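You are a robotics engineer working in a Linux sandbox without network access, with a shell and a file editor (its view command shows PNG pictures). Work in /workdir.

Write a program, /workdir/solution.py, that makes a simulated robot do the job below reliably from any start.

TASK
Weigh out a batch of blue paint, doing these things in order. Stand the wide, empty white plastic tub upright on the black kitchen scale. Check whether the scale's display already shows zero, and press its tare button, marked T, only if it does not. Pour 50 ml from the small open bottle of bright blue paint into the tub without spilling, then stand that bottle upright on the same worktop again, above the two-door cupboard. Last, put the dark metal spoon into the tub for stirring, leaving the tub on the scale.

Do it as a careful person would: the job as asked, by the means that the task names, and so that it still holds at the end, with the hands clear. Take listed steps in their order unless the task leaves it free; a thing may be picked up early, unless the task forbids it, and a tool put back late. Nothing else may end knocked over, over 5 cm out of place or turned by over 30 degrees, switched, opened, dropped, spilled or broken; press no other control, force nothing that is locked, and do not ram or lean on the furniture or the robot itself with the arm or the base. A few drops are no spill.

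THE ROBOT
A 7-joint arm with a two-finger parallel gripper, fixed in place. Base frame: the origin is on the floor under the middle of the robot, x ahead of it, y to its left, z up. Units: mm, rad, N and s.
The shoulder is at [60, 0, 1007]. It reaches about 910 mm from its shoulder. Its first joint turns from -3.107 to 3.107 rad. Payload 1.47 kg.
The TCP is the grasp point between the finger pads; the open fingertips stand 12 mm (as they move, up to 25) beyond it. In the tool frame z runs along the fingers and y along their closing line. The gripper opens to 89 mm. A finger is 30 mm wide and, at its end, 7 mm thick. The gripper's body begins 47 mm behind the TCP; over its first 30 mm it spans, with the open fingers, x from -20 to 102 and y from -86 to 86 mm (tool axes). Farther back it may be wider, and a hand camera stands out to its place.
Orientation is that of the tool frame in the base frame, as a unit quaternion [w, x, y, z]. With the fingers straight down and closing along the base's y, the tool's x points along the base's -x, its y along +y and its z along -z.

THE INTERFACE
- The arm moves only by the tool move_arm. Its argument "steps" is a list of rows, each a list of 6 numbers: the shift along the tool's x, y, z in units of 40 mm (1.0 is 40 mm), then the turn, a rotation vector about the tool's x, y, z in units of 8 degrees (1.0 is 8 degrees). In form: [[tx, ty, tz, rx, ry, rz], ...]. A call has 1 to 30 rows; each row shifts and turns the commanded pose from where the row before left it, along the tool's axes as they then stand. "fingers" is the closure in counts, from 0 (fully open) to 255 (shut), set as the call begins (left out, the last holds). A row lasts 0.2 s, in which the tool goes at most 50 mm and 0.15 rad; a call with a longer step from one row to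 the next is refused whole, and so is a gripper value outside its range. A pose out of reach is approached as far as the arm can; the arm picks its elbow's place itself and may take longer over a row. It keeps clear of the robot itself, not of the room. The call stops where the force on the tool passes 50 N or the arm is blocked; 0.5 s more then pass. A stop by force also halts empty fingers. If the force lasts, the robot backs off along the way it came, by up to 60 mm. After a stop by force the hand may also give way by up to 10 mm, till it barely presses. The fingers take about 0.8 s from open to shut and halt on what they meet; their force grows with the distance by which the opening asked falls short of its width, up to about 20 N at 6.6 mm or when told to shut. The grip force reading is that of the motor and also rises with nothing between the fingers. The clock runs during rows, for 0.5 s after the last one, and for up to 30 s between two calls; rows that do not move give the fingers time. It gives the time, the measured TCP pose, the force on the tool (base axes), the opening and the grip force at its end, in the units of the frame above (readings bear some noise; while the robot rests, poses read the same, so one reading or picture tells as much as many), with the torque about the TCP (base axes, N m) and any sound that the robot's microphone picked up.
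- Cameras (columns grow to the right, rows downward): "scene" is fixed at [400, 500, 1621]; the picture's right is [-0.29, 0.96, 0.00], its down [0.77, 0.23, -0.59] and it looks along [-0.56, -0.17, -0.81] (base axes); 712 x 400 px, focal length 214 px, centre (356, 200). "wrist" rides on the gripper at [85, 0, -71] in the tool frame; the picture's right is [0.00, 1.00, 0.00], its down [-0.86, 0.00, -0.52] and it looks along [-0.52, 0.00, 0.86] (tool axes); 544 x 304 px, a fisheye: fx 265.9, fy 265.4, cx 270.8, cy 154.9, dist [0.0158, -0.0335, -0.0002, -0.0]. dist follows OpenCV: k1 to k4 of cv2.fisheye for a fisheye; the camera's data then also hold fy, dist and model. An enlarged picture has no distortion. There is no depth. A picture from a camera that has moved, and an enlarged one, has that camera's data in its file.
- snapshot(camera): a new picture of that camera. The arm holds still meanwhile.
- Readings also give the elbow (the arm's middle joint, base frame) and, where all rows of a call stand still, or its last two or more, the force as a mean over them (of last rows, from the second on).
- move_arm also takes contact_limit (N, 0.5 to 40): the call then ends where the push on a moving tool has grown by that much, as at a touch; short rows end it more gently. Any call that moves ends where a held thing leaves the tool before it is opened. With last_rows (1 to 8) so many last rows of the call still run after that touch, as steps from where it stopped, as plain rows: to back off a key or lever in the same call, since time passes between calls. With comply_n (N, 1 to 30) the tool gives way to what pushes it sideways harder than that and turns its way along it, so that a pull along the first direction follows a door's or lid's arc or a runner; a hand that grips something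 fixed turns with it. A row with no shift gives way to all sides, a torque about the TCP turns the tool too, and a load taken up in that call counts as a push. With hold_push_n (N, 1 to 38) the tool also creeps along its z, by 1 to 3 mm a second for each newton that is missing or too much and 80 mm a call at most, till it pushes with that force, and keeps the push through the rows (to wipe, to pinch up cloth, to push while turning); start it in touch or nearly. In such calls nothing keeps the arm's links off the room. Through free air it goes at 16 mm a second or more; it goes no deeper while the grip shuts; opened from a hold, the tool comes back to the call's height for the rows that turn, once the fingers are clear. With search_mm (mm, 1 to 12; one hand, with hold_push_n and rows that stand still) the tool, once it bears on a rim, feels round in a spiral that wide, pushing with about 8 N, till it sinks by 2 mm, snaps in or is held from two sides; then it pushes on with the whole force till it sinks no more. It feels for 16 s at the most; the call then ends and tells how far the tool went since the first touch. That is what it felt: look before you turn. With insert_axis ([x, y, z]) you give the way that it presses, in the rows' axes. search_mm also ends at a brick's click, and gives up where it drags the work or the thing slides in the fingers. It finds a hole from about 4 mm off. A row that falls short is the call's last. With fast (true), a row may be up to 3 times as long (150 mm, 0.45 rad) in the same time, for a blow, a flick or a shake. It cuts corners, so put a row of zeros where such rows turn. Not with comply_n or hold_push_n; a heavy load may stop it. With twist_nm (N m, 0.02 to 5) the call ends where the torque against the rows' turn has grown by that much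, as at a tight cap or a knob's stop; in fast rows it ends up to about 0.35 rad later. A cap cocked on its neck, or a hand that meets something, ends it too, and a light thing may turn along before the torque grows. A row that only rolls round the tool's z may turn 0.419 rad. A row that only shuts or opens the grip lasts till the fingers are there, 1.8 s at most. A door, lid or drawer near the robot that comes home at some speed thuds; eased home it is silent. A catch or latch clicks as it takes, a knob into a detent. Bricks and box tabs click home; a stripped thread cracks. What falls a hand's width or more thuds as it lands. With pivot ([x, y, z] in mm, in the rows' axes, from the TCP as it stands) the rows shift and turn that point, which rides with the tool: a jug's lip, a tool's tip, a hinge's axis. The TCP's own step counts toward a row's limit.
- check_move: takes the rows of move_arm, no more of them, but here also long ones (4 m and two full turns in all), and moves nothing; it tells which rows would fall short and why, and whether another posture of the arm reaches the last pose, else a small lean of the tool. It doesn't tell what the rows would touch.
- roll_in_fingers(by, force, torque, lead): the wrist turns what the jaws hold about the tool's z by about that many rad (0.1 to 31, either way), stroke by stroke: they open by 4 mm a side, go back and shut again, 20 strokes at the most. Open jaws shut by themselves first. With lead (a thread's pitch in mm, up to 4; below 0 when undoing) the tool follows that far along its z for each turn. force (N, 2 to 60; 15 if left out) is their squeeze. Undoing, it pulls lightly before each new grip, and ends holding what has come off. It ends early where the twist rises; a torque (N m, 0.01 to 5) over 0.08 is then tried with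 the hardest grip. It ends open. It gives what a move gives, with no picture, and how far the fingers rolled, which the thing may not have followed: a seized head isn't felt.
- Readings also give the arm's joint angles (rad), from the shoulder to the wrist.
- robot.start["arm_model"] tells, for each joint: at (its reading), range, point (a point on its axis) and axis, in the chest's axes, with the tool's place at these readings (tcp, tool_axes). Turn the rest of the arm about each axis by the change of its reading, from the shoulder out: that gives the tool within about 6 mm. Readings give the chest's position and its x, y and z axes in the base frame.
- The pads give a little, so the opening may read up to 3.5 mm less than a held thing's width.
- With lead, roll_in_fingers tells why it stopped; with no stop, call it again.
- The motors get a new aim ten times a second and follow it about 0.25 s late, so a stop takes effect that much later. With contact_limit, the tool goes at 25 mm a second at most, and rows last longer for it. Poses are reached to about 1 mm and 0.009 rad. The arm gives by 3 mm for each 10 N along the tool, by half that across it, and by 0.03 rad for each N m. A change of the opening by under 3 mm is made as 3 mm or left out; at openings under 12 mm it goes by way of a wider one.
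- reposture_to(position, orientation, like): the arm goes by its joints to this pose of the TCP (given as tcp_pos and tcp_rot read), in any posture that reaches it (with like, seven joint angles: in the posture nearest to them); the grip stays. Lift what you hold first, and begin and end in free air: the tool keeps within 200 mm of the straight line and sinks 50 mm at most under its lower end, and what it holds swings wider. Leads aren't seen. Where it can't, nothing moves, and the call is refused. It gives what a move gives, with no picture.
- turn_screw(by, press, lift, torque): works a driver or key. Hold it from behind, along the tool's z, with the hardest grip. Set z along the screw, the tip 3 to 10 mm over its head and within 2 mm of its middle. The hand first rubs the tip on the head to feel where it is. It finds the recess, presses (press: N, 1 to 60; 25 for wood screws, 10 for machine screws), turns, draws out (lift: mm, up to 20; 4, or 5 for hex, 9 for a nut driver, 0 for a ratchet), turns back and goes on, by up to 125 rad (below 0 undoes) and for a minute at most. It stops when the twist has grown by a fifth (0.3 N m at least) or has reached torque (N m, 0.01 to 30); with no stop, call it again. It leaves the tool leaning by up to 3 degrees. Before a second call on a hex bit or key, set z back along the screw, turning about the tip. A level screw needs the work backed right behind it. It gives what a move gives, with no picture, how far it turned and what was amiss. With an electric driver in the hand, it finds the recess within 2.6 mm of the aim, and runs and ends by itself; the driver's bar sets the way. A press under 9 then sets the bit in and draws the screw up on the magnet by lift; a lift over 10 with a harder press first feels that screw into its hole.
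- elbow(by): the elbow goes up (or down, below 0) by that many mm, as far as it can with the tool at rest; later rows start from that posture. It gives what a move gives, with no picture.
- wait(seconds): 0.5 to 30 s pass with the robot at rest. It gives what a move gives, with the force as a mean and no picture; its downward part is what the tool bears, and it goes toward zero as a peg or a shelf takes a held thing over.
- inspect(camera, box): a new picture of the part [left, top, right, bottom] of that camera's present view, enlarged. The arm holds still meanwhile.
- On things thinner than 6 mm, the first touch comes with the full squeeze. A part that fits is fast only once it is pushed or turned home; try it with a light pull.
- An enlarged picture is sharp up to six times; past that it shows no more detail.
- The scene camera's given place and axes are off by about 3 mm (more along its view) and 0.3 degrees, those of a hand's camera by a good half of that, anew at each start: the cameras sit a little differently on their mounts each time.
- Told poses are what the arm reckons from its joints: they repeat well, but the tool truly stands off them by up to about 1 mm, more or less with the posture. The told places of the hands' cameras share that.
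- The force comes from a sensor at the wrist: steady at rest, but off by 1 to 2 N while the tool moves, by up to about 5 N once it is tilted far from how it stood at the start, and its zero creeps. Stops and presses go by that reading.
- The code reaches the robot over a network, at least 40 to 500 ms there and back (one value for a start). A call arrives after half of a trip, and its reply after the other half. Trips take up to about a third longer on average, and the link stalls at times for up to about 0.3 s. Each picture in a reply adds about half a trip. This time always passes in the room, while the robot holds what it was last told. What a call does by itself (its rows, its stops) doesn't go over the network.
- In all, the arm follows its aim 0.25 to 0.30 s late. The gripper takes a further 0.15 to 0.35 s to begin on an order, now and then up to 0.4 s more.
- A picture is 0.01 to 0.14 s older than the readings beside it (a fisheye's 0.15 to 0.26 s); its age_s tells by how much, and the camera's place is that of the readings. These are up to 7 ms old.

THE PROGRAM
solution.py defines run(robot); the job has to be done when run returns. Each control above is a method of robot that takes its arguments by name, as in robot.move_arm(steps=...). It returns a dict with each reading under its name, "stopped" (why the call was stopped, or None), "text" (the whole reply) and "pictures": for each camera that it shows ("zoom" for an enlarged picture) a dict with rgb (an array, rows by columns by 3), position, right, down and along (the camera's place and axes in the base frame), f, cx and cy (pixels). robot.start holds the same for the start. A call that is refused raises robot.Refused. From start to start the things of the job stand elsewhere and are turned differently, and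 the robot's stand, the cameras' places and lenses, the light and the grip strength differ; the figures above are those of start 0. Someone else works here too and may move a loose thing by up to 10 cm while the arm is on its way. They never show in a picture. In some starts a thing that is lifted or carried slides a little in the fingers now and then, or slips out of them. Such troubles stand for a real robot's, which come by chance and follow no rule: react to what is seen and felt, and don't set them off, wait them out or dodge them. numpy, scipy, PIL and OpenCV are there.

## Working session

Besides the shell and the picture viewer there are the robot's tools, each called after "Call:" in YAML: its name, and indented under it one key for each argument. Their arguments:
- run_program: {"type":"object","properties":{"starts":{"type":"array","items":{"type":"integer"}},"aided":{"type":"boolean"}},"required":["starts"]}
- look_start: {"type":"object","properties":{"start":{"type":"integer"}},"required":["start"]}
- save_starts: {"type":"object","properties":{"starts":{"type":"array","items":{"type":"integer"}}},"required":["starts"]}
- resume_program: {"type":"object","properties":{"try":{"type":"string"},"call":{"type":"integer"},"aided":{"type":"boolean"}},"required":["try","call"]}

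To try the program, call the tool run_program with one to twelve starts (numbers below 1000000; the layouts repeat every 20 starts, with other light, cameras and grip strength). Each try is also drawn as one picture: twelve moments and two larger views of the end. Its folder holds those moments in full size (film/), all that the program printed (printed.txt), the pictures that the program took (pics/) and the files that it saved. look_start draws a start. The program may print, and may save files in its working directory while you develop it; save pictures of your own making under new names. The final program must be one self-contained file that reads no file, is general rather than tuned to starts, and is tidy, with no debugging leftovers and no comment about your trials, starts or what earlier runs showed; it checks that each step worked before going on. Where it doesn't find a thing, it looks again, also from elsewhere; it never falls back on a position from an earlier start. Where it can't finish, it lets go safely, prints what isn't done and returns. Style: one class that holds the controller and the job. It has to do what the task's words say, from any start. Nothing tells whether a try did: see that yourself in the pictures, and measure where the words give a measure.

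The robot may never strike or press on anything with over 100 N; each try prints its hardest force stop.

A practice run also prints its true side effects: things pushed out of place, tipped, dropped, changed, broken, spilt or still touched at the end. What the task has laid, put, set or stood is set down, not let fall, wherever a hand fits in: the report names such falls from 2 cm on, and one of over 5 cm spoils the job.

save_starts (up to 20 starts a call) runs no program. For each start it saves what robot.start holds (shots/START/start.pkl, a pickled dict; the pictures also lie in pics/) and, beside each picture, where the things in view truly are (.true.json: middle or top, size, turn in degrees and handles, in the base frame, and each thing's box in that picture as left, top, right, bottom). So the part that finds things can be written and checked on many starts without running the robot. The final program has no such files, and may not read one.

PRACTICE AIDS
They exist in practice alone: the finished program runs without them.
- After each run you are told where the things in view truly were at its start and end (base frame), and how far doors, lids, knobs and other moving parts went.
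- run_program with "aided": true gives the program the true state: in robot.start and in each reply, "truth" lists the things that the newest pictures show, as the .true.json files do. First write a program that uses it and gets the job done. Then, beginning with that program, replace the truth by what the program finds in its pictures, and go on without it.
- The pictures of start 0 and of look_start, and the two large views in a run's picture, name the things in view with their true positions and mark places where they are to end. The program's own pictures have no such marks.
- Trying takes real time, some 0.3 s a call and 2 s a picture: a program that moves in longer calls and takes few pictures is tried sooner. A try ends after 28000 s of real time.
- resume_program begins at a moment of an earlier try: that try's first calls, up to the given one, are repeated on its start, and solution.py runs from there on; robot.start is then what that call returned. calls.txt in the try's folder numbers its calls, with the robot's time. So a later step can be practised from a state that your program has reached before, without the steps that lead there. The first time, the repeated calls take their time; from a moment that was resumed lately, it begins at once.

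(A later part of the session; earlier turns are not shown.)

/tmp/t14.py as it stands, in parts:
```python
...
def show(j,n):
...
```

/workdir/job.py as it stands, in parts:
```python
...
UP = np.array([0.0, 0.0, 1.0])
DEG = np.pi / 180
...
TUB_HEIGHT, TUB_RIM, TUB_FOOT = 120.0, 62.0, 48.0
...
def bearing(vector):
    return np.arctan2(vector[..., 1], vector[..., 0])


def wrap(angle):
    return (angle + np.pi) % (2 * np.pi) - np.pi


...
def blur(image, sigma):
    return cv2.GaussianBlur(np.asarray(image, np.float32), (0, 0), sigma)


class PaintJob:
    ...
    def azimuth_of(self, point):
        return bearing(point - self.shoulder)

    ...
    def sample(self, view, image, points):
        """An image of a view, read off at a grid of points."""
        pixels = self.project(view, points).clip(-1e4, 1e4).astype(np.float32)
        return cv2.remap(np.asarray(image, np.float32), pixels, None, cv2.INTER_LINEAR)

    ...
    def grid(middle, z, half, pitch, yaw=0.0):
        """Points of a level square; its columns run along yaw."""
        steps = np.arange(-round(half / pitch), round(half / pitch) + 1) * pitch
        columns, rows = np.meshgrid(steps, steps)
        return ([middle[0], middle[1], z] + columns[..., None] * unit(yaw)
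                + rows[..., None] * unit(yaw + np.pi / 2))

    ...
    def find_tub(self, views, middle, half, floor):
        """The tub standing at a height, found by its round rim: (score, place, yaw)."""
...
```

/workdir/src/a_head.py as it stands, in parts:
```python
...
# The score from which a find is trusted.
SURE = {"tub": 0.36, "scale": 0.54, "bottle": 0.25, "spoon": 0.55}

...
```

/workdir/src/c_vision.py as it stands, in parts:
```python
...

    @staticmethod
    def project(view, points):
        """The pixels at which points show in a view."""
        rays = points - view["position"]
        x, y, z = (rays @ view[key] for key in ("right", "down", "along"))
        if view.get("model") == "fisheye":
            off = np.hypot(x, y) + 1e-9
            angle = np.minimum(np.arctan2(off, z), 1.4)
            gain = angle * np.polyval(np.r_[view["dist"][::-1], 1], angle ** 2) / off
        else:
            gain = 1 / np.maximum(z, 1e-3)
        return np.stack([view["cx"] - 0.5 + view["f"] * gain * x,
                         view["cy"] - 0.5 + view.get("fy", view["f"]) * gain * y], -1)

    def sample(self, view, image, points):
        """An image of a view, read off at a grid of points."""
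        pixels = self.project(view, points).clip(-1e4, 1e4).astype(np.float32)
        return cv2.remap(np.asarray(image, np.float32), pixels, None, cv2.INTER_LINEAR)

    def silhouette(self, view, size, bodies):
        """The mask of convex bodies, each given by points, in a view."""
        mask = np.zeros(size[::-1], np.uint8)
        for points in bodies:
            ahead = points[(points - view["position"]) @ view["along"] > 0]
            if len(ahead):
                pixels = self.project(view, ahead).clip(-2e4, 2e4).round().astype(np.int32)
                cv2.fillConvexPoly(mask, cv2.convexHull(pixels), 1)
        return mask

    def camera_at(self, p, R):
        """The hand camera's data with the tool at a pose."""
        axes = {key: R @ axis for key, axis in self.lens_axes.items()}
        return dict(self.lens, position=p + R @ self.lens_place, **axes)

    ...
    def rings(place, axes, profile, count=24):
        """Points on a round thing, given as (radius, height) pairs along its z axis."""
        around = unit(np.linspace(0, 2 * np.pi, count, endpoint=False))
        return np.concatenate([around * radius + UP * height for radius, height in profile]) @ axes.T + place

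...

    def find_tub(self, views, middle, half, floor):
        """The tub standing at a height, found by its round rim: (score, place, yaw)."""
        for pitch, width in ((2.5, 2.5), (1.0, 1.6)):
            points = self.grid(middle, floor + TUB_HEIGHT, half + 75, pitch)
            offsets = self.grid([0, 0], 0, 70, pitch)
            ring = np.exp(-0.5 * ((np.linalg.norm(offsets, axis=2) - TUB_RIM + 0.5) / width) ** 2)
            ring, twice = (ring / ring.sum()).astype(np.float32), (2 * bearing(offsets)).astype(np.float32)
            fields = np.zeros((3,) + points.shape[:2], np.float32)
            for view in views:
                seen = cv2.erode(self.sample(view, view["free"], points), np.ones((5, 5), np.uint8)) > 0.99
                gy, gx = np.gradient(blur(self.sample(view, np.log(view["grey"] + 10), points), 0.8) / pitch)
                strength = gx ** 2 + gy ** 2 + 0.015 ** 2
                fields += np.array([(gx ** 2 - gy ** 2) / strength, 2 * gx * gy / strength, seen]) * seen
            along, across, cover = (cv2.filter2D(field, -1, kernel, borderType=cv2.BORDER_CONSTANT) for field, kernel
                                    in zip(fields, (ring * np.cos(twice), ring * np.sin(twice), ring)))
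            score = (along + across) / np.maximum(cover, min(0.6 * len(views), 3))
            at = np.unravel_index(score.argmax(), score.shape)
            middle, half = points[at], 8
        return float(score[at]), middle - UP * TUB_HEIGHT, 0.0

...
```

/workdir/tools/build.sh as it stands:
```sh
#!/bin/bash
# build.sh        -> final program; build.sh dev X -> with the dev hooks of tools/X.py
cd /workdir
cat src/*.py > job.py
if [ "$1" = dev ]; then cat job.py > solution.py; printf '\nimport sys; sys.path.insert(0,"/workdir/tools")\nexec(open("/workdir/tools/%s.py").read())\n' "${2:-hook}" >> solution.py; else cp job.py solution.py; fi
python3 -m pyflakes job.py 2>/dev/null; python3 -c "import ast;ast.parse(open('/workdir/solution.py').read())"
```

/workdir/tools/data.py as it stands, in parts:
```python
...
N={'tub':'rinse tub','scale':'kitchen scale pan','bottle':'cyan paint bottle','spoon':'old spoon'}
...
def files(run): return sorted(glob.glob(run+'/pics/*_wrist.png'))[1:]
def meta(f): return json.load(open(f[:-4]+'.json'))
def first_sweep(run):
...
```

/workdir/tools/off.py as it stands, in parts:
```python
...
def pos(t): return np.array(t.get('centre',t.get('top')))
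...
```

```bash
cd /workdir && cat > /tmp/v1.py <<'EOF'
from data import *
def ft(self, views, middle, half, floor, sig=(0.8,0.8), eps=0.015, w=(2.5,1.6), excl=None):
    for pitch, width, s in zip((2.5,1.0), w, sig):
        points = self.grid(middle, floor + TUB_HEIGHT, half + 75, pitch)
        offsets = self.grid([0, 0], 0, 70, pitch)
        ring = np.exp(-0.5 * ((np.linalg.norm(offsets, axis=2) - TUB_RIM + 0.5) / width) ** 2)
        ring, twice = (ring / ring.sum()).astype(np.float32), (2 * bearing(offsets)).astype(np.float32)
        fields = np.zeros((3,) + points.shape[:2], np.float32)
        for view in views:
            seen = cv2.erode(self.sample(view, view["free"], points), np.ones((5, 5), np.uint8)) > 0.99
            im=np.log(view["grey"] + 10)
            if s<0:
                d=np.linalg.norm(points[len(points)//2,len(points)//2]-view['position'])
                im=blur(im,max(0.3,0.4*pitch*view['f']/d)); 
            gy, gx = np.gradient(blur(self.sample(view, im, points), abs(s)) / pitch)
            strength = gx ** 2 + gy ** 2 + eps ** 2
            fields += np.array([(gx ** 2 - gy ** 2) / strength, 2 * gx * gy / strength, seen]) * seen
        along, across, cover = (cv2.filter2D(field, -1, kernel, borderType=cv2.BORDER_CONSTANT) for field, kernel
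                                in zip(fields, (ring * np.cos(twice), ring * np.sin(twice), ring)))
        score = (along + across) / np.maximum(cover, min(0.6 * len(views), 3))
        if excl is not None: score[np.linalg.norm(points[...,:2]-excl[:2],axis=2)<40]=-1
        at = np.unravel_index(score.argmax(), score.shape)
        middle, half = points[at], 8
    return float(score[at]), middle - UP * TUB_HEIGHT
VAR={'now':{}, 'pre':dict(sig=(-0.8,-0.8)), 's1.2':dict(sig=(-0.8,-1.2)), 's1.2e.01':dict(sig=(-0.8,-1.2),eps=0.01),'s1.5e.008':dict(sig=(-0.8,-1.5),eps=0.008,w=(2.5,2.0)),'e.008':dict(sig=(-0.8,-0.8),eps=0.008)}
rng=np.random.default_rng(0)
res={k:[] for k in VAR}
for run in ['runs/022_start21','runs/020_start36','runs/020_start33','runs/020_start27','runs/020_start20','runs/020_start30']:
    j,V,T=first_sweep(run); tub=pos(T[N['tub']]); pan=pos(T[N['scale']])
    fs=[f for f in files(run) if meta(f)['position'][2]<1330][:5]
    for k,f in enumerate(fs):
        v=view(j,f,44)
        if k==2: continue
        c,fl=(tub,870) if k<2 else (pan,888)
        for noise in (0,6):
            v2=dict(v); v2['grey']=v['grey']+rng.normal(0,noise,v['grey'].shape).astype(np.float32); v2['grey']=v2['grey'].clip(0)
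            line=f'{run[5:]} {k} n{noise}'
            for name,kw in VAR.items():
                s,p=ft(j,[v2],c,120,fl,**kw); s2,_=ft(j,[v2],c,120,fl,excl=c,**kw)
                e=np.linalg.norm((p-c)[:2]); res[name].append((noise,s,s2,e)); line+=f' | {s:.2f} {s2:.2f} {e:4.1f}'
            print(line)
for name,r in res.items():
    r=np.array(r)
    for n in (0,6):
        a=r[r[:,0]==n]; print(name,n,'true min/mean %.2f %.2f false max/mean %.2f %.2f err max %.1f'%(a[:,1].min(),a[:,1].mean(),a[:,2].max(),a[:,2].mean(),a[:,3].max()))
EOF
./py /tmp/v1.py
```

```text
022_start21 0 n0 | 0.47 0.28  4.0 | 0.49 0.30  4.6 | 0.52 0.34  4.6 | 0.56 0.35  4.6 | 0.58 0.37  4.6 | 0.53 0.31  4.6
022_start21 0 n6 | 0.45 0.32  5.0 | 0.48 0.34  4.5 | 0.52 0.37  4.6 | 0.55 0.38  4.6 | 0.57 0.39  4.6 | 0.51 0.34  4.6
022_start21 1 n0 | 0.43 0.34  4.5 | 0.45 0.35  5.6 | 0.48 0.37  5.6 | 0.51 0.41  5.6 | 0.52 0.42  4.6 | 0.47 0.40  5.6
022_start21 1 n6 | 0.41 0.23  4.5 | 0.43 0.30  5.6 | 0.47 0.33  5.6 | 0.49 0.36  5.6 | 0.51 0.39  5.6 | 0.45 0.33  5.6
022_start21 3 n0 | 0.42 0.21  7.6 | 0.43 0.21  7.6 | 0.45 0.24  8.2 | 0.49 0.25  8.2 | 0.51 0.27  8.8 | 0.46 0.22  8.2
022_start21 3 n6 | 0.41 0.17  7.6 | 0.42 0.20  7.6 | 0.44 0.22  9.0 | 0.48 0.22  8.2 | 0.50 0.24  8.8 | 0.44 0.20  7.6
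022_start21 4 n0 | 0.47 0.26  5.9 | 0.48 0.27  5.9 | 0.48 0.29  7.2 | 0.55 0.32  7.2 | 0.54 0.37  5.9 | 0.54 0.31  7.2
022_start21 4 n6 | 0.46 0.24  5.9 | 0.46 0.25  5.9 | 0.47 0.28  7.2 | 0.53 0.31  7.2 | 0.53 0.36  5.9 | 0.51 0.28  7.2
020_start36 0 n0 | 0.54 0.23  3.9 | 0.55 0.23  3.9 | 0.54 0.24  3.9 | 0.58 0.25  3.9 | 0.55 0.26  4.3 | 0.59 0.25  4.3
020_start36 0 n6 | 0.53 0.21  3.9 | 0.54 0.21  3.9 | 0.53 0.24  3.9 | 0.57 0.25  3.9 | 0.55 0.26  4.7 | 0.59 0.23  3.9
020_start36 1 n0 | 0.51 0.25  4.3 | 0.54 0.26  4.0 | 0.54 0.28  4.0 | 0.60 0.30  4.0 | 0.59 0.32  4.0 | 0.60 0.28  4.0
020_start36 1 n6 | 0.49 0.22  4.3 | 0.53 0.22  4.0 | 0.54 0.25  4.0 | 0.60 0.26  4.0 | 0.59 0.29  4.0 | 0.58 0.24  4.0
020_start36 3 n0 | 0.59 0.41  3.9 | 0.61 0.40  3.9 | 0.63 0.44  3.9 | 0.68 0.44  3.9 | 0.66 0.43  3.9 | 0.66 0.41  3.9
020_start36 3 n6 | 0.57 0.34  3.9 | 0.59 0.35  3.9 | 0.62 0.40  3.9 | 0.67 0.40  3.9 | 0.65 0.40  3.9 | 0.64 0.35  3.9
020_start36 4 n0 | 0.66 0.23  2.9 | 0.66 0.24  3.2 | 0.62 0.25  2.2 | 0.70 0.29  3.2 | 0.67 0.30  2.2 | 0.74 0.28  3.2
020_start36 4 n6 | 0.63 0.19  3.2 | 0.63 0.21  3.2 | 0.60 0.25  3.2 | 0.67 0.27  3.2 | 0.65 0.30  3.2 | 0.70 0.25  3.2
020_start33 0 n0 | 0.60 0.28  2.5 | 0.60 0.29  2.5 | 0.58 0.32  2.5 | 0.64 0.35  2.5 | 0.61 0.31  2.5 | 0.66 0.31  2.5
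020_start33 0 n6 | 0.58 0.25  2.5 | 0.59 0.27  2.5 | 0.58 0.30  2.5 | 0.63 0.31  2.5 | 0.60 0.31  2.5 | 0.64 0.32  2.5
020_start33 1 n0 | 0.53 0.26  3.2 | 0.53 0.27  2.5 | 0.52 0.30  2.5 | 0.58 0.31  2.7 | 0.55 0.33  3.2 | 0.60 0.26  2.7
020_start33 1 n6 | 0.50 0.24  3.2 | 0.52 0.26  2.5 | 0.51 0.30  2.5 | 0.56 0.31  3.2 | 0.54 0.30  3.2 | 0.57 0.21  3.2
020_start33 3 n0 | 0.61 0.24  2.5 | 0.62 0.25  2.5 | 0.62 0.26  2.5 | 0.67 0.28  2.5 | 0.64 0.27  2.9 | 0.67 0.27  2.5
020_start33 3 n6 | 0.59 0.25  2.5 | 0.60 0.25  2.5 | 0.61 0.26  2.5 | 0.66 0.27  2.5 | 0.63 0.27  2.5 | 0.65 0.27  2.5
020_start33 4 n0 | 0.70 0.27  2.7 | 0.69 0.27  2.2 | 0.65 0.30  3.0 | 0.72 0.33  3.0 | 0.70 0.35  3.0 | 0.76 0.32  2.2
020_start33 4 n6 | 0.67 0.24  2.5 | 0.66 0.26  2.2 | 0.64 0.29  3.0 | 0.70 0.32  3.0 | 0.69 0.34  3.0 | 0.73 0.29  2.2
020_start27 0 n0 | 0.63 0.27  1.8 | 0.63 0.28  1.8 | 0.63 0.31  1.5 | 0.67 0.32  1.8 | 0.64 0.33  2.5 | 0.67 0.29  1.8
020_start27 0 n6 | 0.62 0.27  1.8 | 0.63 0.28  1.8 | 0.63 0.31  1.5 | 0.66 0.32  1.8 | 0.64 0.33  2.7 | 0.66 0.30  1.8
020_start27 1 n0 | 0.52 0.29  2.5 | 0.53 0.29  1.8 | 0.55 0.30  1.8 | 0.59 0.31  1.8 | 0.57 0.31  2.7 | 0.57 0.31  1.8
020_start27 1 n6 | 0.52 0.27  2.5 | 0.53 0.27  1.8 | 0.54 0.28  1.8 | 0.58 0.30  1.8 | 0.56 0.30  2.7 | 0.57 0.29  1.8
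020_start27 3 n0 | 0.68 0.28  1.0 | 0.69 0.28  0.5 | 0.69 0.30  0.5 | 0.73 0.33  0.5 | 0.72 0.34  0.5 | 0.72 0.30  0.5
020_start27 3 n6 | 0.66 0.25  1.0 | 0.68 0.26  1.1 | 0.69 0.28  0.5 | 0.72 0.30  0.5 | 0.71 0.33  0.5 | 0.71 0.27  1.1
020_start27 4 n0 | 0.71 0.30  1.8 | 0.72 0.31  2.2 | 0.73 0.36  1.4 | 0.77 0.40  2.2 | 0.75 0.44  2.2 | 0.76 0.36  2.2
020_start27 4 n6 | 0.70 0.27  1.8 | 0.71 0.28  2.2 | 0.72 0.34  1.4 | 0.76 0.36  2.2 | 0.74 0.42  2.2 | 0.75 0.32  2.0
020_start20 0 n0 | 0.61 0.26  1.0 | 0.63 0.27  1.0 | 0.66 0.28  0.0 | 0.70 0.32  0.0 | 0.69 0.34  0.0 | 0.68 0.32  1.0
020_start20 0 n6 | 0.59 0.18  1.0 | 0.62 0.19  0.0 | 0.66 0.21  0.0 | 0.70 0.28  0.0 | 0.69 0.30  0.0 | 0.66 0.24  0.0
020_start20 1 n0 | 0.57 0.26  1.0 | 0.60 0.27  1.0 | 0.61 0.30  0.0 | 0.66 0.32  0.0 | 0.64 0.32  1.0 | 0.64 0.30  1.0
020_start20 1 n6 | 0.54 0.23  1.0 | 0.58 0.23  1.0 | 0.61 0.27  0.0 | 0.65 0.28  0.0 | 0.63 0.29  1.0 | 0.62 0.23  1.0
020_start20 3 n0 | 0.65 0.28  2.5 | 0.67 0.28  2.5 | 0.68 0.29  2.5 | 0.73 0.34  2.5 | 0.71 0.34  2.5 | 0.72 0.34  2.5
020_start20 3 n6 | 0.62 0.20  2.5 | 0.65 0.20  2.5 | 0.67 0.22  2.5 | 0.72 0.24  2.5 | 0.70 0.28  2.5 | 0.69 0.20  2.5
020_start20 4 n0 | 0.74 0.27  6.5 | 0.73 0.26  6.5 | 0.69 0.28  6.5 | 0.75 0.31  6.5 | 0.72 0.34  6.5 | 0.79 0.31  6.5
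020_start20 4 n6 | 0.71 0.19  6.5 | 0.71 0.20  6.5 | 0.68 0.23  6.5 | 0.73 0.25  6.5 | 0.71 0.29  6.5 | 0.76 0.22  6.5
020_start30 0 n0 | 0.68 0.36  1.6 | 0.67 0.36  1.6 | 0.62 0.37  1.6 | 0.69 0.39  1.6 | 0.64 0.39  2.1 | 0.73 0.40  1.6
020_start30 0 n6 | 0.64 0.32  1.6 | 0.64 0.33  1.6 | 0.62 0.36  1.6 | 0.67 0.37  1.6 | 0.63 0.38  2.1 | 0.70 0.34  1.6
020_start30 1 n0 | 0.65 0.28  1.5 | 0.65 0.30  1.6 | 0.63 0.31  1.6 | 0.68 0.34  1.6 | 0.65 0.35  1.6 | 0.71 0.35  1.6
020_start30 1 n6 | 0.62 0.22  1.5 | 0.63 0.30  1.6 | 0.62 0.31  1.6 | 0.67 0.34  1.6 | 0.64 0.36  1.6 | 0.68 0.34  1.6
020_start30 3 n0 | 0.69 0.31  2.1 | 0.69 0.32  2.1 | 0.67 0.36  2.1 | 0.73 0.37  2.1 | 0.69 0.38  2.1 | 0.75 0.34  2.1
020_start30 3 n6 | 0.67 0.28  2.1 | 0.67 0.31  2.1 | 0.66 0.35  2.1 | 0.71 0.36  2.1 | 0.68 0.36  2.1 | 0.72 0.31  2.1
020_start30 4 n0 | 0.67 0.21  1.6 | 0.66 0.22  2.1 | 0.64 0.23  2.1 | 0.70 0.27  1.8 | 0.68 0.29  1.8 | 0.76 0.26  1.8
020_start30 4 n6 | 0.65 0.23  1.6 | 0.64 0.20  2.1 | 0.63 0.22  2.1 | 0.70 0.25  2.1 | 0.67 0.28  1.8 | 0.73 0.23  1.8
now 0 true min/mean 0.42 0.60 false max/mean 0.41 0.28 err max 7.6
now 6 true min/mean 0.41 0.58 false max/mean 0.34 0.24 err max 7.6
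pre 0 true min/mean 0.43 0.61 false max/mean 0.40 0.28 err max 7.6
pre 6 true min/mean 0.42 0.59 false max/mean 0.35 0.26 err max 7.6
s1.2 0 true min/mean 0.45 0.60 false max/mean 0.44 0.30 err max 8.2
s1.2 6 true min/mean 0.44 0.59 false max/mean 0.40 0.29 err max 9.0
s1.2e.01 0 true min/mean 0.49 0.65 false max/mean 0.44 0.33 err max 8.2
s1.2e.01 6 true min/mean 0.48 0.64 false max/mean 0.40 0.31 err max 8.2
s1.5e.008 0 true min/mean 0.51 0.63 false max/mean 0.44 0.34 err max 8.8
s1.5e.008 6 true min/mean 0.50 0.63 false max/mean 0.42 0.32 err max 8.8
e.008 0 true min/mean 0.46 0.66 false max/mean 0.41 0.31 err max 8.2
e.008 6 true min/mean 0.44 0.64 false max/mean 0.35 0.27 err max 7.6
```

```bash
cd /workdir && cat > /tmp/v2.py <<'EOF'
from data import *
ims=[]
for run in ['runs/022_start21','runs/020_start20']:
    j,V,T=first_sweep(run); tub=pos(T[N['tub']]); pan=pos(T[N['scale']]); print(T[N['tub']])
    fs=[f for f in files(run) if meta(f)['position'][2]<1330][:5]
    for k in (0,1,3):
        v=view(j,fs[k],44); c,fl=(tub,870) if k<2 else (pan,888)
        s,p,_=j.find_tub([v],c,120,fl)
        print(run,k,round(s,2),[round(j.find_tub([v],c,30,fl+dz)[0],2) for dz in (-8,-6,-4,-2,0,2,4,6,8)])
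        g=j.grid(p,fl+120,80,0.5); im=j.sample(v,v['rgb'],g)[...,::-1].copy(); im=(im-60)*1.6
        for a in np.arange(0,360,10)*DEG: cv2.circle(im,(int(160+123*np.cos(a)),int(160+123*np.sin(a))),1,(0,0,255),-1)
        ims.append(im)
show('a',ims,3)
EOF
./py /tmp/v2.py
```

```text
{'name': 'rinse tub', 'centre': [202.0, 395.0, 930.0], 'size': [126.0, 123.0, 120.0], 'yaw': 38.0, 'tilt': 0, 'foot_top_z': [870.0, 990.0]}
runs/022_start21 0 0.47 [0.33, 0.35, 0.37, 0.4, 0.47, 0.61, 0.72, 0.75, 0.71]
runs/022_start21 1 0.43 [0.36, 0.34, 0.37, 0.4, 0.43, 0.55, 0.72, 0.76, 0.7]
runs/022_start21 3 0.42 [0.3, 0.31, 0.33, 0.37, 0.42, 0.54, 0.68, 0.71, 0.67]
{'name': 'rinse tub', 'centre': [296.0, 346.0, 930.0], 'size': [126.0, 123.0, 120.0], 'yaw': -66.0, 'tilt': 0, 'foot_top_z': [870.0, 990.0]}
runs/020_start20 0 0.61 [0.34, 0.36, 0.4, 0.48, 0.61, 0.72, 0.73, 0.66, 0.55]
runs/020_start20 1 0.57 [0.35, 0.37, 0.4, 0.45, 0.57, 0.69, 0.7, 0.6, 0.49]
runs/020_start20 3 0.65 [0.52, 0.41, 0.45, 0.52, 0.65, 0.72, 0.73, 0.65, 0.54]
```

View /workdir/view/a.png

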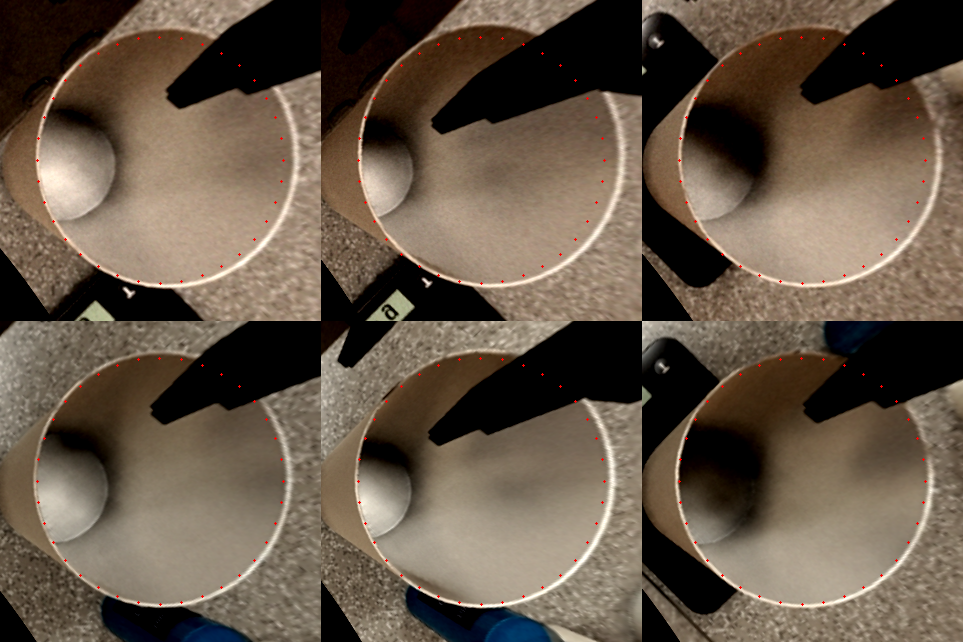

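```bash
cd /workdir && cat > /tmp/v3.py <<'EOF'
from data import *
def fields_of(self,views,middle,z,pitch=0.7):
    points = self.grid(middle, z, 85, pitch)
    fields = np.zeros((3,) + points.shape[:2], np.float32)
    for view in views:
        seen = cv2.erode(self.sample(view, view["free"], points), np.ones((5, 5), np.uint8)) > 0.99
        gy, gx = np.gradient(blur(self.sample(view, np.log(view["grey"] + 10), points), 0.8) / pitch)
        strength = gx ** 2 + gy ** 2 + 0.015 ** 2
        fields += np.array([(gx ** 2 - gy ** 2) / strength, 2 * gx * gy / strength, seen]) * seen
    return points,fields
def best(self,views,middle,z,radii,pitch=0.7):
    points,fields=fields_of(self,views,middle,z,pitch); offsets = self.grid([0, 0], 0, 70, pitch); out=[]
    for r in radii:
        ring = np.exp(-0.5 * ((np.linalg.norm(offsets, axis=2) - r) / 1.2) ** 2)
        ring, twice = (ring / ring.sum()).astype(np.float32), (2 * bearing(offsets)).astype(np.float32)
        along, across, cover = (cv2.filter2D(field, -1, kernel, borderType=cv2.BORDER_CONSTANT) for field, kernel in zip(fields, (ring * np.cos(twice), ring * np.sin(twice), ring)))
        score = (along + across) / np.maximum(cover, min(0.6 * len(views), 3)); at = np.unravel_index(score.argmax(), score.shape)
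        out.append((score[at],r,points[at]))
    return max(out,key=lambda o:o[0])
R=np.arange(59,68,0.5)
for run in sorted(glob.glob('runs/020_*'))+['runs/022_start21']+sorted(glob.glob('runs/021_*')):
    j,V,T=first_sweep(run); tub=pos(T[N['tub']]); pan=pos(T[N['scale']])
    fs=[f for f in files(run) if meta(f)['position'][2]<1330][:5]
    V=[v for v in V if abs(wrap(j.azimuth_of(v['position'])-j.azimuth_of(tub)))<25*DEG]
    line=run[5:]+' '
    for vs in (V,[view(j,fs[0],44)],[view(j,fs[1],44)]):
        s,r,p=best(j,vs,tub,990,R); d=(p-tub)[:2]; eye=np.mean([v['position'] for v in vs],0); u=(tub-eye)[:2]; h=eye[2]-990
        line+=f'| s{s:.2f} r{r:.1f} away {d@u/np.linalg.norm(u):5.1f} |e|{np.linalg.norm(d):4.1f} h{h:.0f} l{np.linalg.norm(u):.0f} '
    print(line)
EOF
./py /tmp/v3.py
```

```text
020_start20 | s0.75 r62.0 away  -1.2 |e| 1.4 h350 l43 | s0.80 r63.0 away   0.7 |e| 1.0 h133 l114 | s0.78 r63.5 away   1.5 |e| 1.6 h101 l109 
020_start24 | s0.76 r62.5 away  -0.1 |e| 1.6 h350 l109 | s0.75 r62.5 away  -0.7 |e| 0.7 h133 l115 | s0.75 r62.0 away  -0.7 |e| 0.7 h100 l112 
020_start27 | s0.72 r61.5 away   2.7 |e| 2.8 h350 l30 | s0.74 r60.0 away  -2.5 |e| 2.5 h133 l110 | s0.73 r59.5 away  -3.5 |e| 3.5 h100 l112 
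020_start29 | s0.71 r62.0 away   1.3 |e| 2.1 h350 l42 | s0.80 r61.5 away   1.4 |e| 1.6 h133 l111 | s0.74 r61.0 away   1.3 |e| 1.6 h101 l109 
020_start30 | s0.73 r64.0 away   1.6 |e| 1.6 h350 l138 | s0.78 r63.0 away   1.3 |e| 2.0 h134 l109 | s0.75 r63.0 away   1.9 |e| 2.5 h100 l110 
020_start31 | s0.76 r64.0 away   0.0 |e| 0.0 h350 l208 | s0.78 r62.5 away   0.0 |e| 0.0 h132 l112 | s0.78 r63.0 away   0.7 |e| 0.7 h101 l110 
020_start32 | s0.75 r62.0 away   2.5 |e| 2.5 h350 l28 | s0.71 r62.0 away  -1.1 |e| 1.4 h134 l114 | s0.74 r61.0 away  -2.6 |e| 2.9 h100 l112 
020_start33 | s0.74 r64.0 away   0.0 |e| 0.0 h350 l218 | s0.76 r63.0 away   2.0 |e| 2.5 h133 l114 | s0.74 r63.5 away   2.6 |e| 3.1 h101 l109 
020_start34 | s0.69 r62.0 away   1.9 |e| 2.1 h350 l50 | s0.77 r61.0 away   0.0 |e| 0.0 h134 l111 | s0.78 r61.0 away   0.0 |e| 0.0 h100 l110 
020_start36 | s0.77 r62.5 away   0.2 |e| 1.4 h350 l17 | s0.70 r63.0 away   1.9 |e| 3.5 h134 l112 | s0.74 r63.5 away   2.4 |e| 4.0 h100 l108 
020_start37 | s0.76 r63.5 away  -0.6 |e| 0.7 h350 l139 | s0.77 r62.5 away   2.1 |e| 2.2 h133 l112 | s0.77 r62.5 away   2.7 |e| 2.9 h100 l107 
020_start39 | s0.76 r63.5 away   0.9 |e| 1.4 h350 l134 | s0.77 r61.0 away  -2.1 |e| 2.1 h133 l111 | s0.79 r61.0 away  -2.1 |e| 2.1 h101 l112 
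022_start21 | s0.74 r63.0 away  -0.6 |e| 2.1 h350 l50 | s0.80 r64.0 away   1.8 |e| 3.5 h132 l109 | s0.83 r65.0 away   3.2 |e| 4.1 h100 l111 
021_start100 | s0.70 r61.5 away  -0.3 |e| 1.0 h350 l45 | s0.77 r61.0 away  -1.3 |e| 1.6 h134 l113 | s0.76 r60.5 away  -1.3 |e| 1.6 h100 l112 
021_start101 | s0.72 r63.5 away   0.9 |e| 1.6 h350 l55 | s0.80 r62.0 away  -2.2 |e| 2.2 h134 l111 | s0.75 r61.5 away  -2.2 |e| 2.2 h100 l113 
021_start102 | s0.74 r63.0 away  -2.0 |e| 2.0 h350 l67 | s0.79 r62.0 away   0.7 |e| 0.7 h134 l115 | s0.74 r60.5 away  -1.5 |e| 1.6 h100 l110 
021_start103 | s0.73 r63.0 away   1.9 |e| 2.1 h350 l125 | s0.42 r59.5 away -80.3 |e|86.4 h133 l109 | s0.36 r59.0 away -84.4 |e|86.1 h132 l91 
021_start104 | s0.75 r62.0 away   1.9 |e| 2.0 h350 l109 | s0.74 r61.5 away  -0.7 |e| 0.7 h133 l111 | s0.75 r61.0 away  -0.7 |e| 0.7 h100 l112 
021_start105 | s0.76 r64.0 away   0.5 |e| 0.7 h350 l138 | s0.76 r61.5 away  -1.5 |e| 2.0 h133 l112 | s0.77 r61.5 away  -1.5 |e| 2.0 h101 l113 
021_start106 | s0.73 r63.0 away  -1.3 |e| 1.4 h350 l195 | s0.76 r61.0 away  -2.8 |e| 2.8 h134 l112 | s0.76 r60.5 away  -2.9 |e| 2.9 h100 l112 
021_start107 | s0.78 r62.0 away   1.8 |e| 2.2 h350 l31 | s0.73 r62.0 away   0.5 |e| 0.7 h134 l110 | s0.73 r62.0 away   0.4 |e| 0.7 h100 l109 
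021_start109 | s0.72 r62.5 away   0.6 |e| 0.7 h350 l39 | s0.75 r62.5 away  -0.2 |e| 2.1 h134 l113 | s0.74 r62.5 away   0.5 |e| 2.2 h100 l113 
021_start110 | s0.71 r63.0 away   4.3 |e| 4.5 h350 l138 | s0.78 r63.5 away   0.5 |e| 2.2 h134 l110 | s0.73 r64.0 away   1.9 |e| 3.0 h100 l109 
021_start111 | s0.75 r63.5 away   0.8 |e| 1.6 h350 l207 | s0.75 r62.5 away   0.0 |e| 0.0 h134 l113 | s0.75 r62.5 away   0.1 |e| 0.7 h100 l111 
021_start112 | s0.74 r62.0 away   1.4 |e| 1.4 h350 l31 | s0.75 r61.5 away  -1.6 |e| 2.1 h132 l114 | s0.74 r61.5 away  -1.6 |e| 2.1 h100 l113 
```

```bash
cd /workdir && rm -rf /tmp/src_bak4 && cp -r src /tmp/src_bak4 && python3 - <<'EOF'
p='src/c_vision.py'; s=open(p).read()
a=s.index('    def find_tub('); b=s.index('    @staticmethod\n    def scale_pattern')
new='''    @staticmethod
    def roundness(edges, pitch, radius, width, least):
        """For each middle on a grid, how well edges run along a circle round it, of which at least so much is seen.

        The edges are given by the cosine and sine of twice their direction, and by how often they were seen.
        """
        steps = np.arange(-round(70 / pitch), round(70 / pitch) + 1) * pitch
        x, y = np.meshgrid(steps, steps)
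        ring, twice = np.exp(-0.5 * ((np.hypot(x, y) - radius) / width) ** 2), 2 * np.arctan2(y, x)
        along, across, cover = (cv2.filter2D(edge, -1, ring * shape / ring.sum(), borderType=cv2.BORDER_CONSTANT)
                                for edge, shape in zip(edges, (np.cos(twice), np.sin(twice), 1)))
        return (along + across) / np.maximum(cover, least)

    def find_tub(self, views, middle, half, floor):
        """The tub standing at a height, found by its round rim: (score, place, yaw).

        A camera that sits a little off shows the rim a little wider or narrower than it is.
        """
        for pitch, width, wider in ((2.5, 2.5, [0]), (1.0, 1.2, [-3, -1.5, 0, 1.5, 3])):
            points = self.grid(middle, floor + TUB_HEIGHT, half + 75, pitch)
            edges = np.zeros((3,) + points.shape[:2], np.float32)
            for view in views:
                seen = cv2.erode(self.sample(view, view["free"], points), np.ones((5, 5), np.uint8)) > 0.99
                gy, gx = np.gradient(blur(self.sample(view, np.log(view["grey"] + 10), points), 0.8) / pitch)
                strength = gx ** 2 + gy ** 2 + 0.015 ** 2
                edges += np.array([(gx ** 2 - gy ** 2) / strength, 2 * gx * gy / strength, seen]) * seen
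            score = np.max([self.roundness(edges, pitch, TUB_RIM + more, width, min(0.6 * len(views), 3))
                            for more in wider], 0)
            at = np.unravel_index(score.argmax(), score.shape)
            middle, half = points[at], 8
        return float(score[at]), middle - UP * TUB_HEIGHT, 0.0

'''
open(p,'w').write(s[:a]+new+s[b:])
EOF
tools/build.sh dev force
cat > /tmp/v4.py <<'EOF'
from data import *
import sys
rows=[]
for run in sorted(glob.glob('runs/020_*'))+['runs/022_start21','runs/022_start22','runs/022_start23','runs/022_start25','runs/022_start35','runs/019_start38']+sorted(glob.glob('runs/021_*')):
    j,V,T=first_sweep(run); tub=pos(T[N['tub']]); pan=pos(T[N['scale']]); tub[2]=870
    fs=[f for f in files(run) if meta(f)['position'][2]<1330][:6]
    line=run[5:]+' '
    def both(vs,c,half):
        r=[j.find_tub(vs,c,half,fl) for fl in (870,888)]; return r
    def hide(vs,c):
        out=[]
        for v in vs:
            w=dict(v); w['free']=v['free']&(1-cv2.dilate(j.silhouette(v,v['size'],[j.rings(c,np.eye(3),[(66,120)])]),np.ones((5,5),np.uint8))); out.append(w)
        return out
    r=both(V,tub,300); f=both(hide(V,tub),tub,450)
    line+='S %.2f %.2f e%.1f F%.2f '%(r[0][0],r[1][0],np.linalg.norm((r[0][1]-tub)[:2]),max(f[0][0],f[1][0]))
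    for k in (0,1,3,4):
        if k>=len(fs): continue
        c=tub if k<2 else pan; v=[view(j,fs[k],44)]; r=both(v,c,120); t=r[k>2]; f=both(hide(v,c),c,120)
        line+='| %.2f %.2f e%4.1f F%.2f '%(t[0],r[k<2][0],np.linalg.norm((t[1]-c)[:2]),max(f[0][0],f[1][0]))
    print(line,flush=True)
EOF
./py /tmp/v4.py
```

```text
020_start20 S 0.73 0.41 e1.0 F0.18 | 0.78 0.41 e 1.0 F0.30 | 0.77 0.42 e 2.0 F0.29 | 0.77 0.56 e 2.5 F0.44 | 0.80 0.55 e 5.2 F0.33 
020_start24 S 0.75 0.36 e1.1 F0.13 | 0.73 0.42 e 1.0 F0.30 | 0.74 0.38 e 1.0 F0.27 | 0.78 0.50 e 1.1 F0.50 | 0.55 0.50 e 3.0 F0.46 
020_start27 S 0.70 0.35 e2.5 F0.17 | 0.74 0.32 e 2.7 F0.35 | 0.73 0.28 e 4.0 F0.31 | 0.78 0.45 e 1.0 F0.36 | 0.76 0.67 e 2.7 F0.45 
020_start29 S 0.71 0.33 e2.5 F0.15 | 0.80 0.47 e 2.5 F0.37 | 0.74 0.43 e 1.6 F0.36 | 0.73 0.52 e 1.4 F0.38 | 0.80 0.54 e 3.6 F0.36 
020_start30 S 0.74 0.38 e1.6 F0.18 | 0.75 0.31 e 2.1 F0.44 | 0.74 0.27 e 2.9 F0.40 | 0.76 0.32 e 2.1 F0.36 | 0.81 0.55 e 3.5 F0.33 
020_start31 S 0.72 0.40 e1.1 F0.17 | 0.76 0.35 e 0.5 F0.35 | 0.75 0.31 e 1.1 F0.32 | 0.77 0.54 e 3.9 F0.43 | 0.80 0.53 e 2.9 F0.37 
020_start32 S 0.75 0.40 e2.9 F0.16 | 0.73 0.30 e 1.5 F0.40 | 0.76 0.35 e 2.5 F0.33 | 0.75 0.29 e 2.5 F0.38 | 0.75 0.60 e 0.5 F0.45 
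020_start33 S 0.71 0.41 e0.5 F0.15 | 0.75 0.38 e 3.2 F0.30 | 0.71 0.41 e 3.2 F0.31 | 0.75 0.45 e 3.8 F0.33 | 0.82 0.54 e 2.1 F0.34 
020_start34 S 0.66 0.32 e2.7 F0.20 | 0.75 0.34 e 0.7 F0.34 | 0.77 0.34 e 0.5 F0.34 | 0.77 0.58 e 2.7 F0.40 | 0.79 0.54 e 4.7 F0.34 
020_start36 S 0.76 0.51 e1.5 F0.20 | 0.66 0.40 e 3.4 F0.33 | 0.73 0.30 e 3.5 F0.34 | 0.76 0.37 e 4.6 F0.45 | 0.80 0.54 e 4.0 F0.31 
020_start37 S 0.74 0.36 e0.0 F0.17 | 0.76 0.33 e 2.9 F0.33 | 0.78 0.36 e 2.5 F0.34 | 0.79 0.53 e 1.1 F0.43 | 0.80 0.54 e 2.9 F0.35 
020_start39 S 0.71 0.30 e1.8 F0.17 | 0.75 0.39 e 1.0 F0.35 | 0.77 0.36 e 2.5 F0.34 | 0.75 0.31 e 1.5 F0.32 | 0.84 0.56 e 2.1 F0.48 
022_start21 S 0.72 0.45 e2.5 F0.17 | 0.80 0.51 e 4.0 F0.28 | 0.84 0.39 e 3.9 F0.36 | 0.75 0.47 e 9.7 F0.31 | 0.80 0.51 e 8.9 F0.30 
022_start22 S 0.72 0.42 e1.5 F0.18 | 0.80 0.53 e 4.0 F0.41 | 0.86 0.41 e86.5 F0.64 | 0.42 0.78 e204.2 F0.78 | 0.31 0.78 e231.9 F0.78 
022_start23 S 0.71 0.35 e1.0 F0.18 | 0.76 0.35 e 1.4 F0.36 | 0.72 0.41 e 2.2 F0.33 | 0.74 0.41 e 1.6 F0.39 | 0.82 0.54 e 2.7 F0.35 
022_start25 S 0.71 0.27 e1.5 F0.16 | 0.74 0.34 e 0.5 F0.34 | 0.74 0.32 e 0.0 F0.32 | 0.78 0.39 e 2.9 F0.41 | 0.81 0.54 e 2.9 F0.46 
022_start35 S 0.72 0.33 e2.5 F0.18 | 0.75 0.41 e 2.9 F0.32 | 0.72 0.33 e 1.5 F0.34 | 0.77 0.39 e 7.0 F0.39 | 0.82 0.55 e 8.5 F0.33 
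019_start38 S 0.71 0.29 e1.5 F0.20 | 0.72 0.23 e 1.0 F0.32 | 0.72 0.32 e 2.0 F0.32 | 0.76 0.28 e 2.5 F0.46 | 0.83 0.60 e 5.6 F0.52 
021_start100 S 0.68 0.32 e1.0 F0.17 | 0.77 0.36 e 2.0 F0.32 | 0.76 0.40 e 2.2 F0.27 | 0.79 0.57 e 1.4 F0.38 | 0.80 0.54 e 2.5 F0.30 
021_start101 S 0.67 0.40 e2.1 F0.17 | 0.79 0.40 e 2.7 F0.41 | 0.74 0.29 e 2.7 F0.31 | 0.74 0.44 e 3.5 F0.31 | 0.81 0.52 e 4.3 F0.34 
021_start102 S 0.71 0.36 e1.4 F0.17 | 0.78 0.42 e 1.0 F0.46 | 0.72 0.41 e 1.0 F0.36 | 0.74 0.31 e 2.9 F0.35 | 0.83 0.56 e 2.9 F0.33 
021_start103 S 0.69 0.35 e1.8 F0.18 | 0.45 0.34 e64.2 F0.39 | 0.40 0.41 e114.7 F0.43 | 0.20 0.19 e141.2 F0.20 | 0.37 0.32 e64.1 F0.47 
021_start104 S 0.73 0.32 e0.5 F0.14 | 0.72 0.34 e 0.0 F0.34 | 0.74 0.23 e 1.0 F0.31 | 0.75 0.30 e 3.2 F0.36 | 0.77 0.51 e 2.9 F0.46 
021_start105 S 0.71 0.30 e0.7 F0.19 | 0.72 0.35 e 2.7 F0.35 | 0.75 0.27 e 2.1 F0.33 | 0.78 0.39 e 3.0 F0.46 | 0.83 0.55 e 2.9 F0.50 
021_start106 S 0.68 0.31 e1.8 F0.18 | 0.78 0.36 e 2.5 F0.40 | 0.76 0.33 e 2.9 F0.33 | 0.79 0.56 e 1.4 F0.40 | 0.80 0.54 e 2.9 F0.32 
021_start107 S 0.79 0.39 e2.7 F0.17 | 0.72 0.23 e 1.5 F0.41 | 0.72 0.35 e 0.5 F0.26 | 0.76 0.42 e 3.9 F0.35 | 0.81 0.70 e 4.3 F0.51 
021_start109 S 0.73 0.41 e1.5 F0.13 | 0.75 0.41 e 2.5 F0.30 | 0.72 0.31 e 2.5 F0.31 | 0.80 0.44 e 2.9 F0.37 | 0.80 0.53 e 1.5 F0.33 
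021_start110 S 0.66 0.37 e4.7 F0.17 | 0.76 0.33 e 2.9 F0.43 | 0.72 0.43 e 3.8 F0.40 | 0.76 0.31 e 7.0 F0.33 | 0.82 0.52 e 8.5 F0.32 
021_start111 S 0.73 0.37 e1.8 F0.15 | 0.74 0.34 e 0.5 F0.34 | 0.76 0.29 e 0.5 F0.31 | 0.78 0.53 e 6.4 F0.41 | 0.82 0.53 e 6.9 F0.36 
021_start112 S 0.75 0.39 e1.5 F0.16 | 0.74 0.24 e 1.5 F0.27 | 0.70 0.28 e 2.5 F0.28 | 0.76 0.28 e 2.9 F0.34 | 0.78 0.61 e 2.5 F0.45 
```

```bash
cd /workdir && sed -i 's/SURE = {"tub": 0.36,/SURE = {"tub": 0.47,/' src/a_head.py && tools/build.sh dev force && for n in scale spoon bottle; do echo "== $n"; for r in runs/019_* runs/020_* runs/022_*; do echo -n "${r:5}: "; grep -h "FIND $n" $r/log.txt | awk '{gsub(/[\[\]]/," "); printf "%s(%s)%s ", $4,$3,($5=="False"?"X":"")}' | cut -c1-150; echo; done; done 2>&1 | grep -v '^$'
```

```text
== scale
019_start21: 0.89(5) 0.9(8) 0.88(12) 0.61(1) 0.67(1) 0.85(1) 0.88(1) 0.88(1) 0.87(1) 0.88(1) 
019_start22: 0.85(5) 0.86(8) 0.78(1) 0.69(1) 0.88(1) 0.88(1) 0.88(1) 0.88(1) 0.89(1) 
019_start23: 0.89(4) 0.89(8) 0.88(10) 0.64(1) 0.7(1) 0.88(1) 0.89(1) 0.89(1) 0.89(1) 0.88(1) 
019_start25: 0.9(5) 0.91(11) 0.9(12) 0.64(1) 0.84(1) 0.87(1) 0.89(1) 0.89(1) 0.89(1) 0.88(7) 0.88(1) 
019_start32: 0.89(5) 0.89(11) 0.89(15) 0.68(1) 0.89(1) 0.77(1) 0.89(1) 0.89(1) 0.89(12) 0.9(1) 0.89(12) 0.9(1) 0.89(12) 0.88(1) 0.89(12) 0.89(1) 0.89(12) 0.89(1) 0
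019_start38: 0.87(5) 0.89(9) 0.69(1) 0.85(1) 0.9(1) 0.89(1) 0.89(1) 0.88(1) 0.89(1) 
020_start20: 0.84(5) 0.89(10) 0.6(1) 0.7(1) 0.87(1) 0.87(1) 0.87(1) 0.89(1) 0.88(1) 
020_start24: 0.89(5) 0.89(9) 0.66(1) 0.89(1) 0.78(1) 0.9(1) 0.9(1) 0.88(1) 0.89(1) 
020_start27: 0.67(5) 0.84(10) 0.7(1) 0.89(1) 0.86(1) 0.9(1) 0.89(1) 0.89(1) 0.89(1) 
020_start29: 0.89(5) 0.91(8) 0.91(11) 0.81(1) 0.68(1) 0.89(1) 0.89(1) 0.89(1) 0.88(1) 0.89(1) 
020_start30: 0.86(5) 0.86(9) 0.78(1) 0.69(1) 0.86(1) 0.88(1) 0.87(1) 0.87(1) 0.88(1) 
020_start31: 0.82(5) 0.86(10) 0.64(1) 0.69(1) 0.84(1) 0.88(1) 0.88(1) 0.87(1) 0.89(1) 
020_start32: 0.89(5) 0.89(11) 0.89(15) 0.68(1) 0.89(1) 0.76(1) 0.89(1) 0.89(1) 0.88(1) 0.89(1) 
020_start33: 0.86(5) 0.88(8) 0.79(1) 0.69(1) 0.88(1) 0.89(1) 0.89(1) 0.88(1) 0.89(1) 
020_start34: 0.89(5) 0.9(8) 0.66(1) 0.7(1) 0.83(1) 0.89(1) 0.89(1) 0.89(1) 0.89(1) 
020_start36: 0.85(5) 0.89(10) 0.66(1) 0.68(1) 0.87(1) 0.89(1) 0.89(1) 0.88(1) 0.89(1) 
020_start37: 0.89(5) 0.88(10) 0.65(1) 0.69(1) 0.86(1) 0.89(1) 0.89(1) 0.88(1) 0.89(1) 
020_start39: 0.85(5) 0.87(9) 0.87(11) 0.62(1) 0.85(1) 0.83(1) 0.88(1) 0.88(1) 0.87(1) 0.88(1) 
022_start104: 0.8(5) 0.88(9) 0.67(1) 0.9(1) 0.76(1) 0.9(1) 0.9(1) 0.89(9) 0.89(1) 0.89(1) 0.9(1) 
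022_start109: 0.9(5) 0.9(9) 0.9(9) 0.91(14) 0.9(9) 0.91(14) 0.9(9) 0.9(14) 0.9(9) 0.91(14) 0.91(9) 0.91(14) 0.9(9) 0.9(14) 0.9(9) 0.91(14) 
022_start21: 0.89(5) 0.9(8) 0.88(12) 0.61(1) 0.67(1) 0.85(1) 0.88(1) 0.88(1) 0.87(1) 0.88(1) 
022_start22: 0.85(5) 0.86(8) 0.88(8) 0.77(1) 0.69(1) 0.85(1) 0.89(1) 0.89(1) 0.88(1) 0.89(1) 
022_start23: 0.89(4) 0.89(8) 0.88(10) 0.73(1) 0.69(1) 0.88(1) 0.89(1) 0.89(1) 0.88(1) 0.88(1) 
022_start25: 0.91(5) 0.91(11) 0.9(12) 0.67(1) 0.85(1) 0.87(1) 0.89(1) 0.89(1) 0.88(1) 0.88(1) 
022_start26: 0.85(5) 0.88(10) 0.87(10) 0.87(14) 0.88(10) 0.88(14) 0.88(10) 0.88(15) 0.87(10) 0.87(14) 0.88(10) 0.87(14) 0.87(10) 0.88(15) 0.88(10) 0.87(14) 
022_start27: 0.67(5) 0.84(10) 0.69(1) 0.89(1) 0.86(1) 0.9(1) 0.89(1) 0.89(1) 0.8(10) 0.9(1) 0.9(1) 
022_start33: 0.85(5) 0.87(8) 0.78(1) 0.68(1) 0.87(1) 0.89(1) 0.89(1) 0.88(1) 0.89(1) 
022_start35: 0.82(5) 0.86(9) 0.6(1)X 0.69(1) 0.81(1) 0.88(1) 0.88(1) 0.88(1) 0.89(1) 
== spoon
019_start21: 0.54(5)X 0.9(8) 0.92(12) 0.78(1) 0.7(1) 
019_start22: 0.93(5) 0.92(8) 0.8(1) 0.67(1) 
019_start23: 0.52(4)X 0.91(8) 0.92(10) 0.87(1) 0.72(1) 
019_start25: 0.51(5)X 0.87(11) 0.89(12) 0.83(1) 0.62(1) 0.9(1) 0.77(1) 
019_start32: 0.51(5)X 0.87(11) 0.88(15) 
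019_start38: 0.62(5) 0.88(9) 0.79(1) 0.68(1) 
020_start20: 0.93(5) 0.92(10) 0.91(1) 0.82(1) 
020_start24: 0.62(5) 0.93(9) 0.81(1) 0.69(1) 
020_start27: 0.92(5) 0.89(10) 0.77(1) 0.8(1) 
020_start29: 0.51(5)X 0.9(8) 0.92(11) 0.89(1) 0.79(1) 
020_start30: 0.89(5) 0.88(9) 0.82(1) 0.77(1) 
020_start31: 0.93(5) 0.92(10) 0.8(1) 0.74(1) 
020_start32: 0.51(5)X 0.88(11) 0.88(15) 0.79(1) 0.75(1) 
020_start33: 0.92(5) 0.92(8) 0.81(1) 0.74(1) 
020_start34: 0.9(5) 0.91(8) 0.91(1) 0.75(1) 0.89(1) 0.83(1) 
020_start36: 0.92(5) 0.93(10) 0.89(1) 0.84(1) 
020_start37: 0.9(5) 0.91(10) 0.72(1) 0.74(1) 
020_start39: 0.5(5)X 0.89(9) 0.89(11) 0.84(1) 0.71(1) 
022_start104: 0.9(5) 0.92(9) 0.82(1) 0.69(1) 
022_start109: 0.93(5) 0.93(9) 
022_start21: 0.54(5)X 0.9(8) 0.92(12) 0.78(1) 0.69(1) 
022_start22: 0.93(5) 0.93(8) 0.8(1) 0.68(1) 
022_start23: 0.52(4)X 0.91(8) 0.92(10) 0.87(1) 0.71(1) 
022_start25: 0.51(5)X 0.87(11) 0.88(12) 0.84(1) 0.61(1) 0.87(1) 0.75(1) 
022_start26: 0.91(5) 0.92(10) 
022_start27: 0.91(5) 0.9(10) 0.75(1) 0.8(1) 0.84(10) 0.72(1) 0.71(1) 
022_start33: 0.92(5) 0.93(8) 0.78(1) 0.55(1)X 0.78(1) 0.72(1) 0.76(1) 
022_start35: 0.88(5) 0.88(9) 0.81(1) 0.6(1) 
== bottle
019_start21: 0.(5)X 0.59(8) 0.75(12) 0.98(1) 0.98(1) 0.9(1) 0.84(1) 
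019_start22: 0.94(5) 0.91(8) 0.99(1) 1.(1) 1.(1) 0.89(1) 
019_start23: 0.77(4) 0.48(8) 0.44(10) 0.98(1) 0.94(1) 0.95(1) 0.88(1) 
019_start25: 0.79(5) 0.76(11) 0.79(12) 0.95(1) 0.92(1) 0.85(1) 0.83(1) 
019_start32: 0.95(5) 0.92(11) 0.91(15) 
019_start38: 0.94(5) 0.92(9) 0.98(1) 0.91(1) 0.89(1) 0.81(1) 
020_start20: 0.93(5) 0.84(10) 0.96(1) 0.97(1) 0.94(1) 0.81(1) 
020_start24: 0.94(5) 0.89(9) 1.(1) 1.(1) 0.98(1) 0.9(1) 
020_start27: 0.64(5) 0.81(10) 0.97(1) 0.81(1) 0.81(1) 0.88(1) 
020_start29: 0.82(5) 0.84(8) 0.88(11) 0.96(1) 0.98(1) 0.77(1) 0.83(1) 
020_start30: 0.88(5) 0.73(9) 0.96(1) 0.98(1) 0.94(1) 0.88(1) 
020_start31: 0.8(5) 0.74(10) 0.96(1) 0.98(1) 0.89(1) 0.92(1) 
020_start32: 0.95(5) 0.92(11) 0.91(15) 0.97(1) 0.93(1) 0.94(1) 0.8(1) 
020_start33: 0.86(5) 0.81(8) 0.96(1) 0.84(1) 0.82(1) 0.84(1) 
020_start34: 0.76(5) 0.74(8) 0.98(1) 0.94(1) 0.88(1) 0.84(1) 
020_start36: 0.9(5) 0.89(10) 0.99(1) 0.9(1) 0.95(1) 0.82(1) 
020_start37: 0.92(5) 0.73(10) 0.98(1) 0.98(1) 0.94(1) 0.88(1) 
020_start39: 0.45(5) 0.82(9) 0.81(11) 0.94(1) 0.94(1) 0.82(1) 0.78(1) 
022_start104: 0.92(5) 0.9(9) 0.97(1) 0.98(1) 0.76(1) 0.9(9) 0.96(1) 0.76(1) 0.76(1) 0.84(1) 
022_start109: 0.94(5) 0.86(9) 
022_start21: 0.(5)X 0.89(8) 0.73(12) 0.98(1) 0.98(1) 0.83(1) 0.84(1) 
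022_start22: 0.94(5) 0.91(8) 0.99(1) 1.(1) 1.(1) 0.9(1) 
022_start23: 0.77(4) 0.46(8) 0.47(10) 0.98(1) 0.97(1) 0.94(1) 0.94(1) 
022_start25: 0.76(5) 0.76(11) 0.78(12) 0.92(1) 0.96(1) 0.91(1) 0.74(1) 
022_start26: 0.53(5) 0.61(10) 
022_start27: 0.64(5) 0.8(10) 0.98(1) 0.92(1) 0.84(1) 0.88(1) 
022_start33: 0.91(5) 0.83(8) 0.97(1) 0.84(1) 0.82(1) 0.85(1) 
022_start35: 0.94(5) 0.91(9) 0.94(1) 0.99(1) 0.99(1) 0.94(1) 0.97(1) 0.95(1) 0.78(1) 
```

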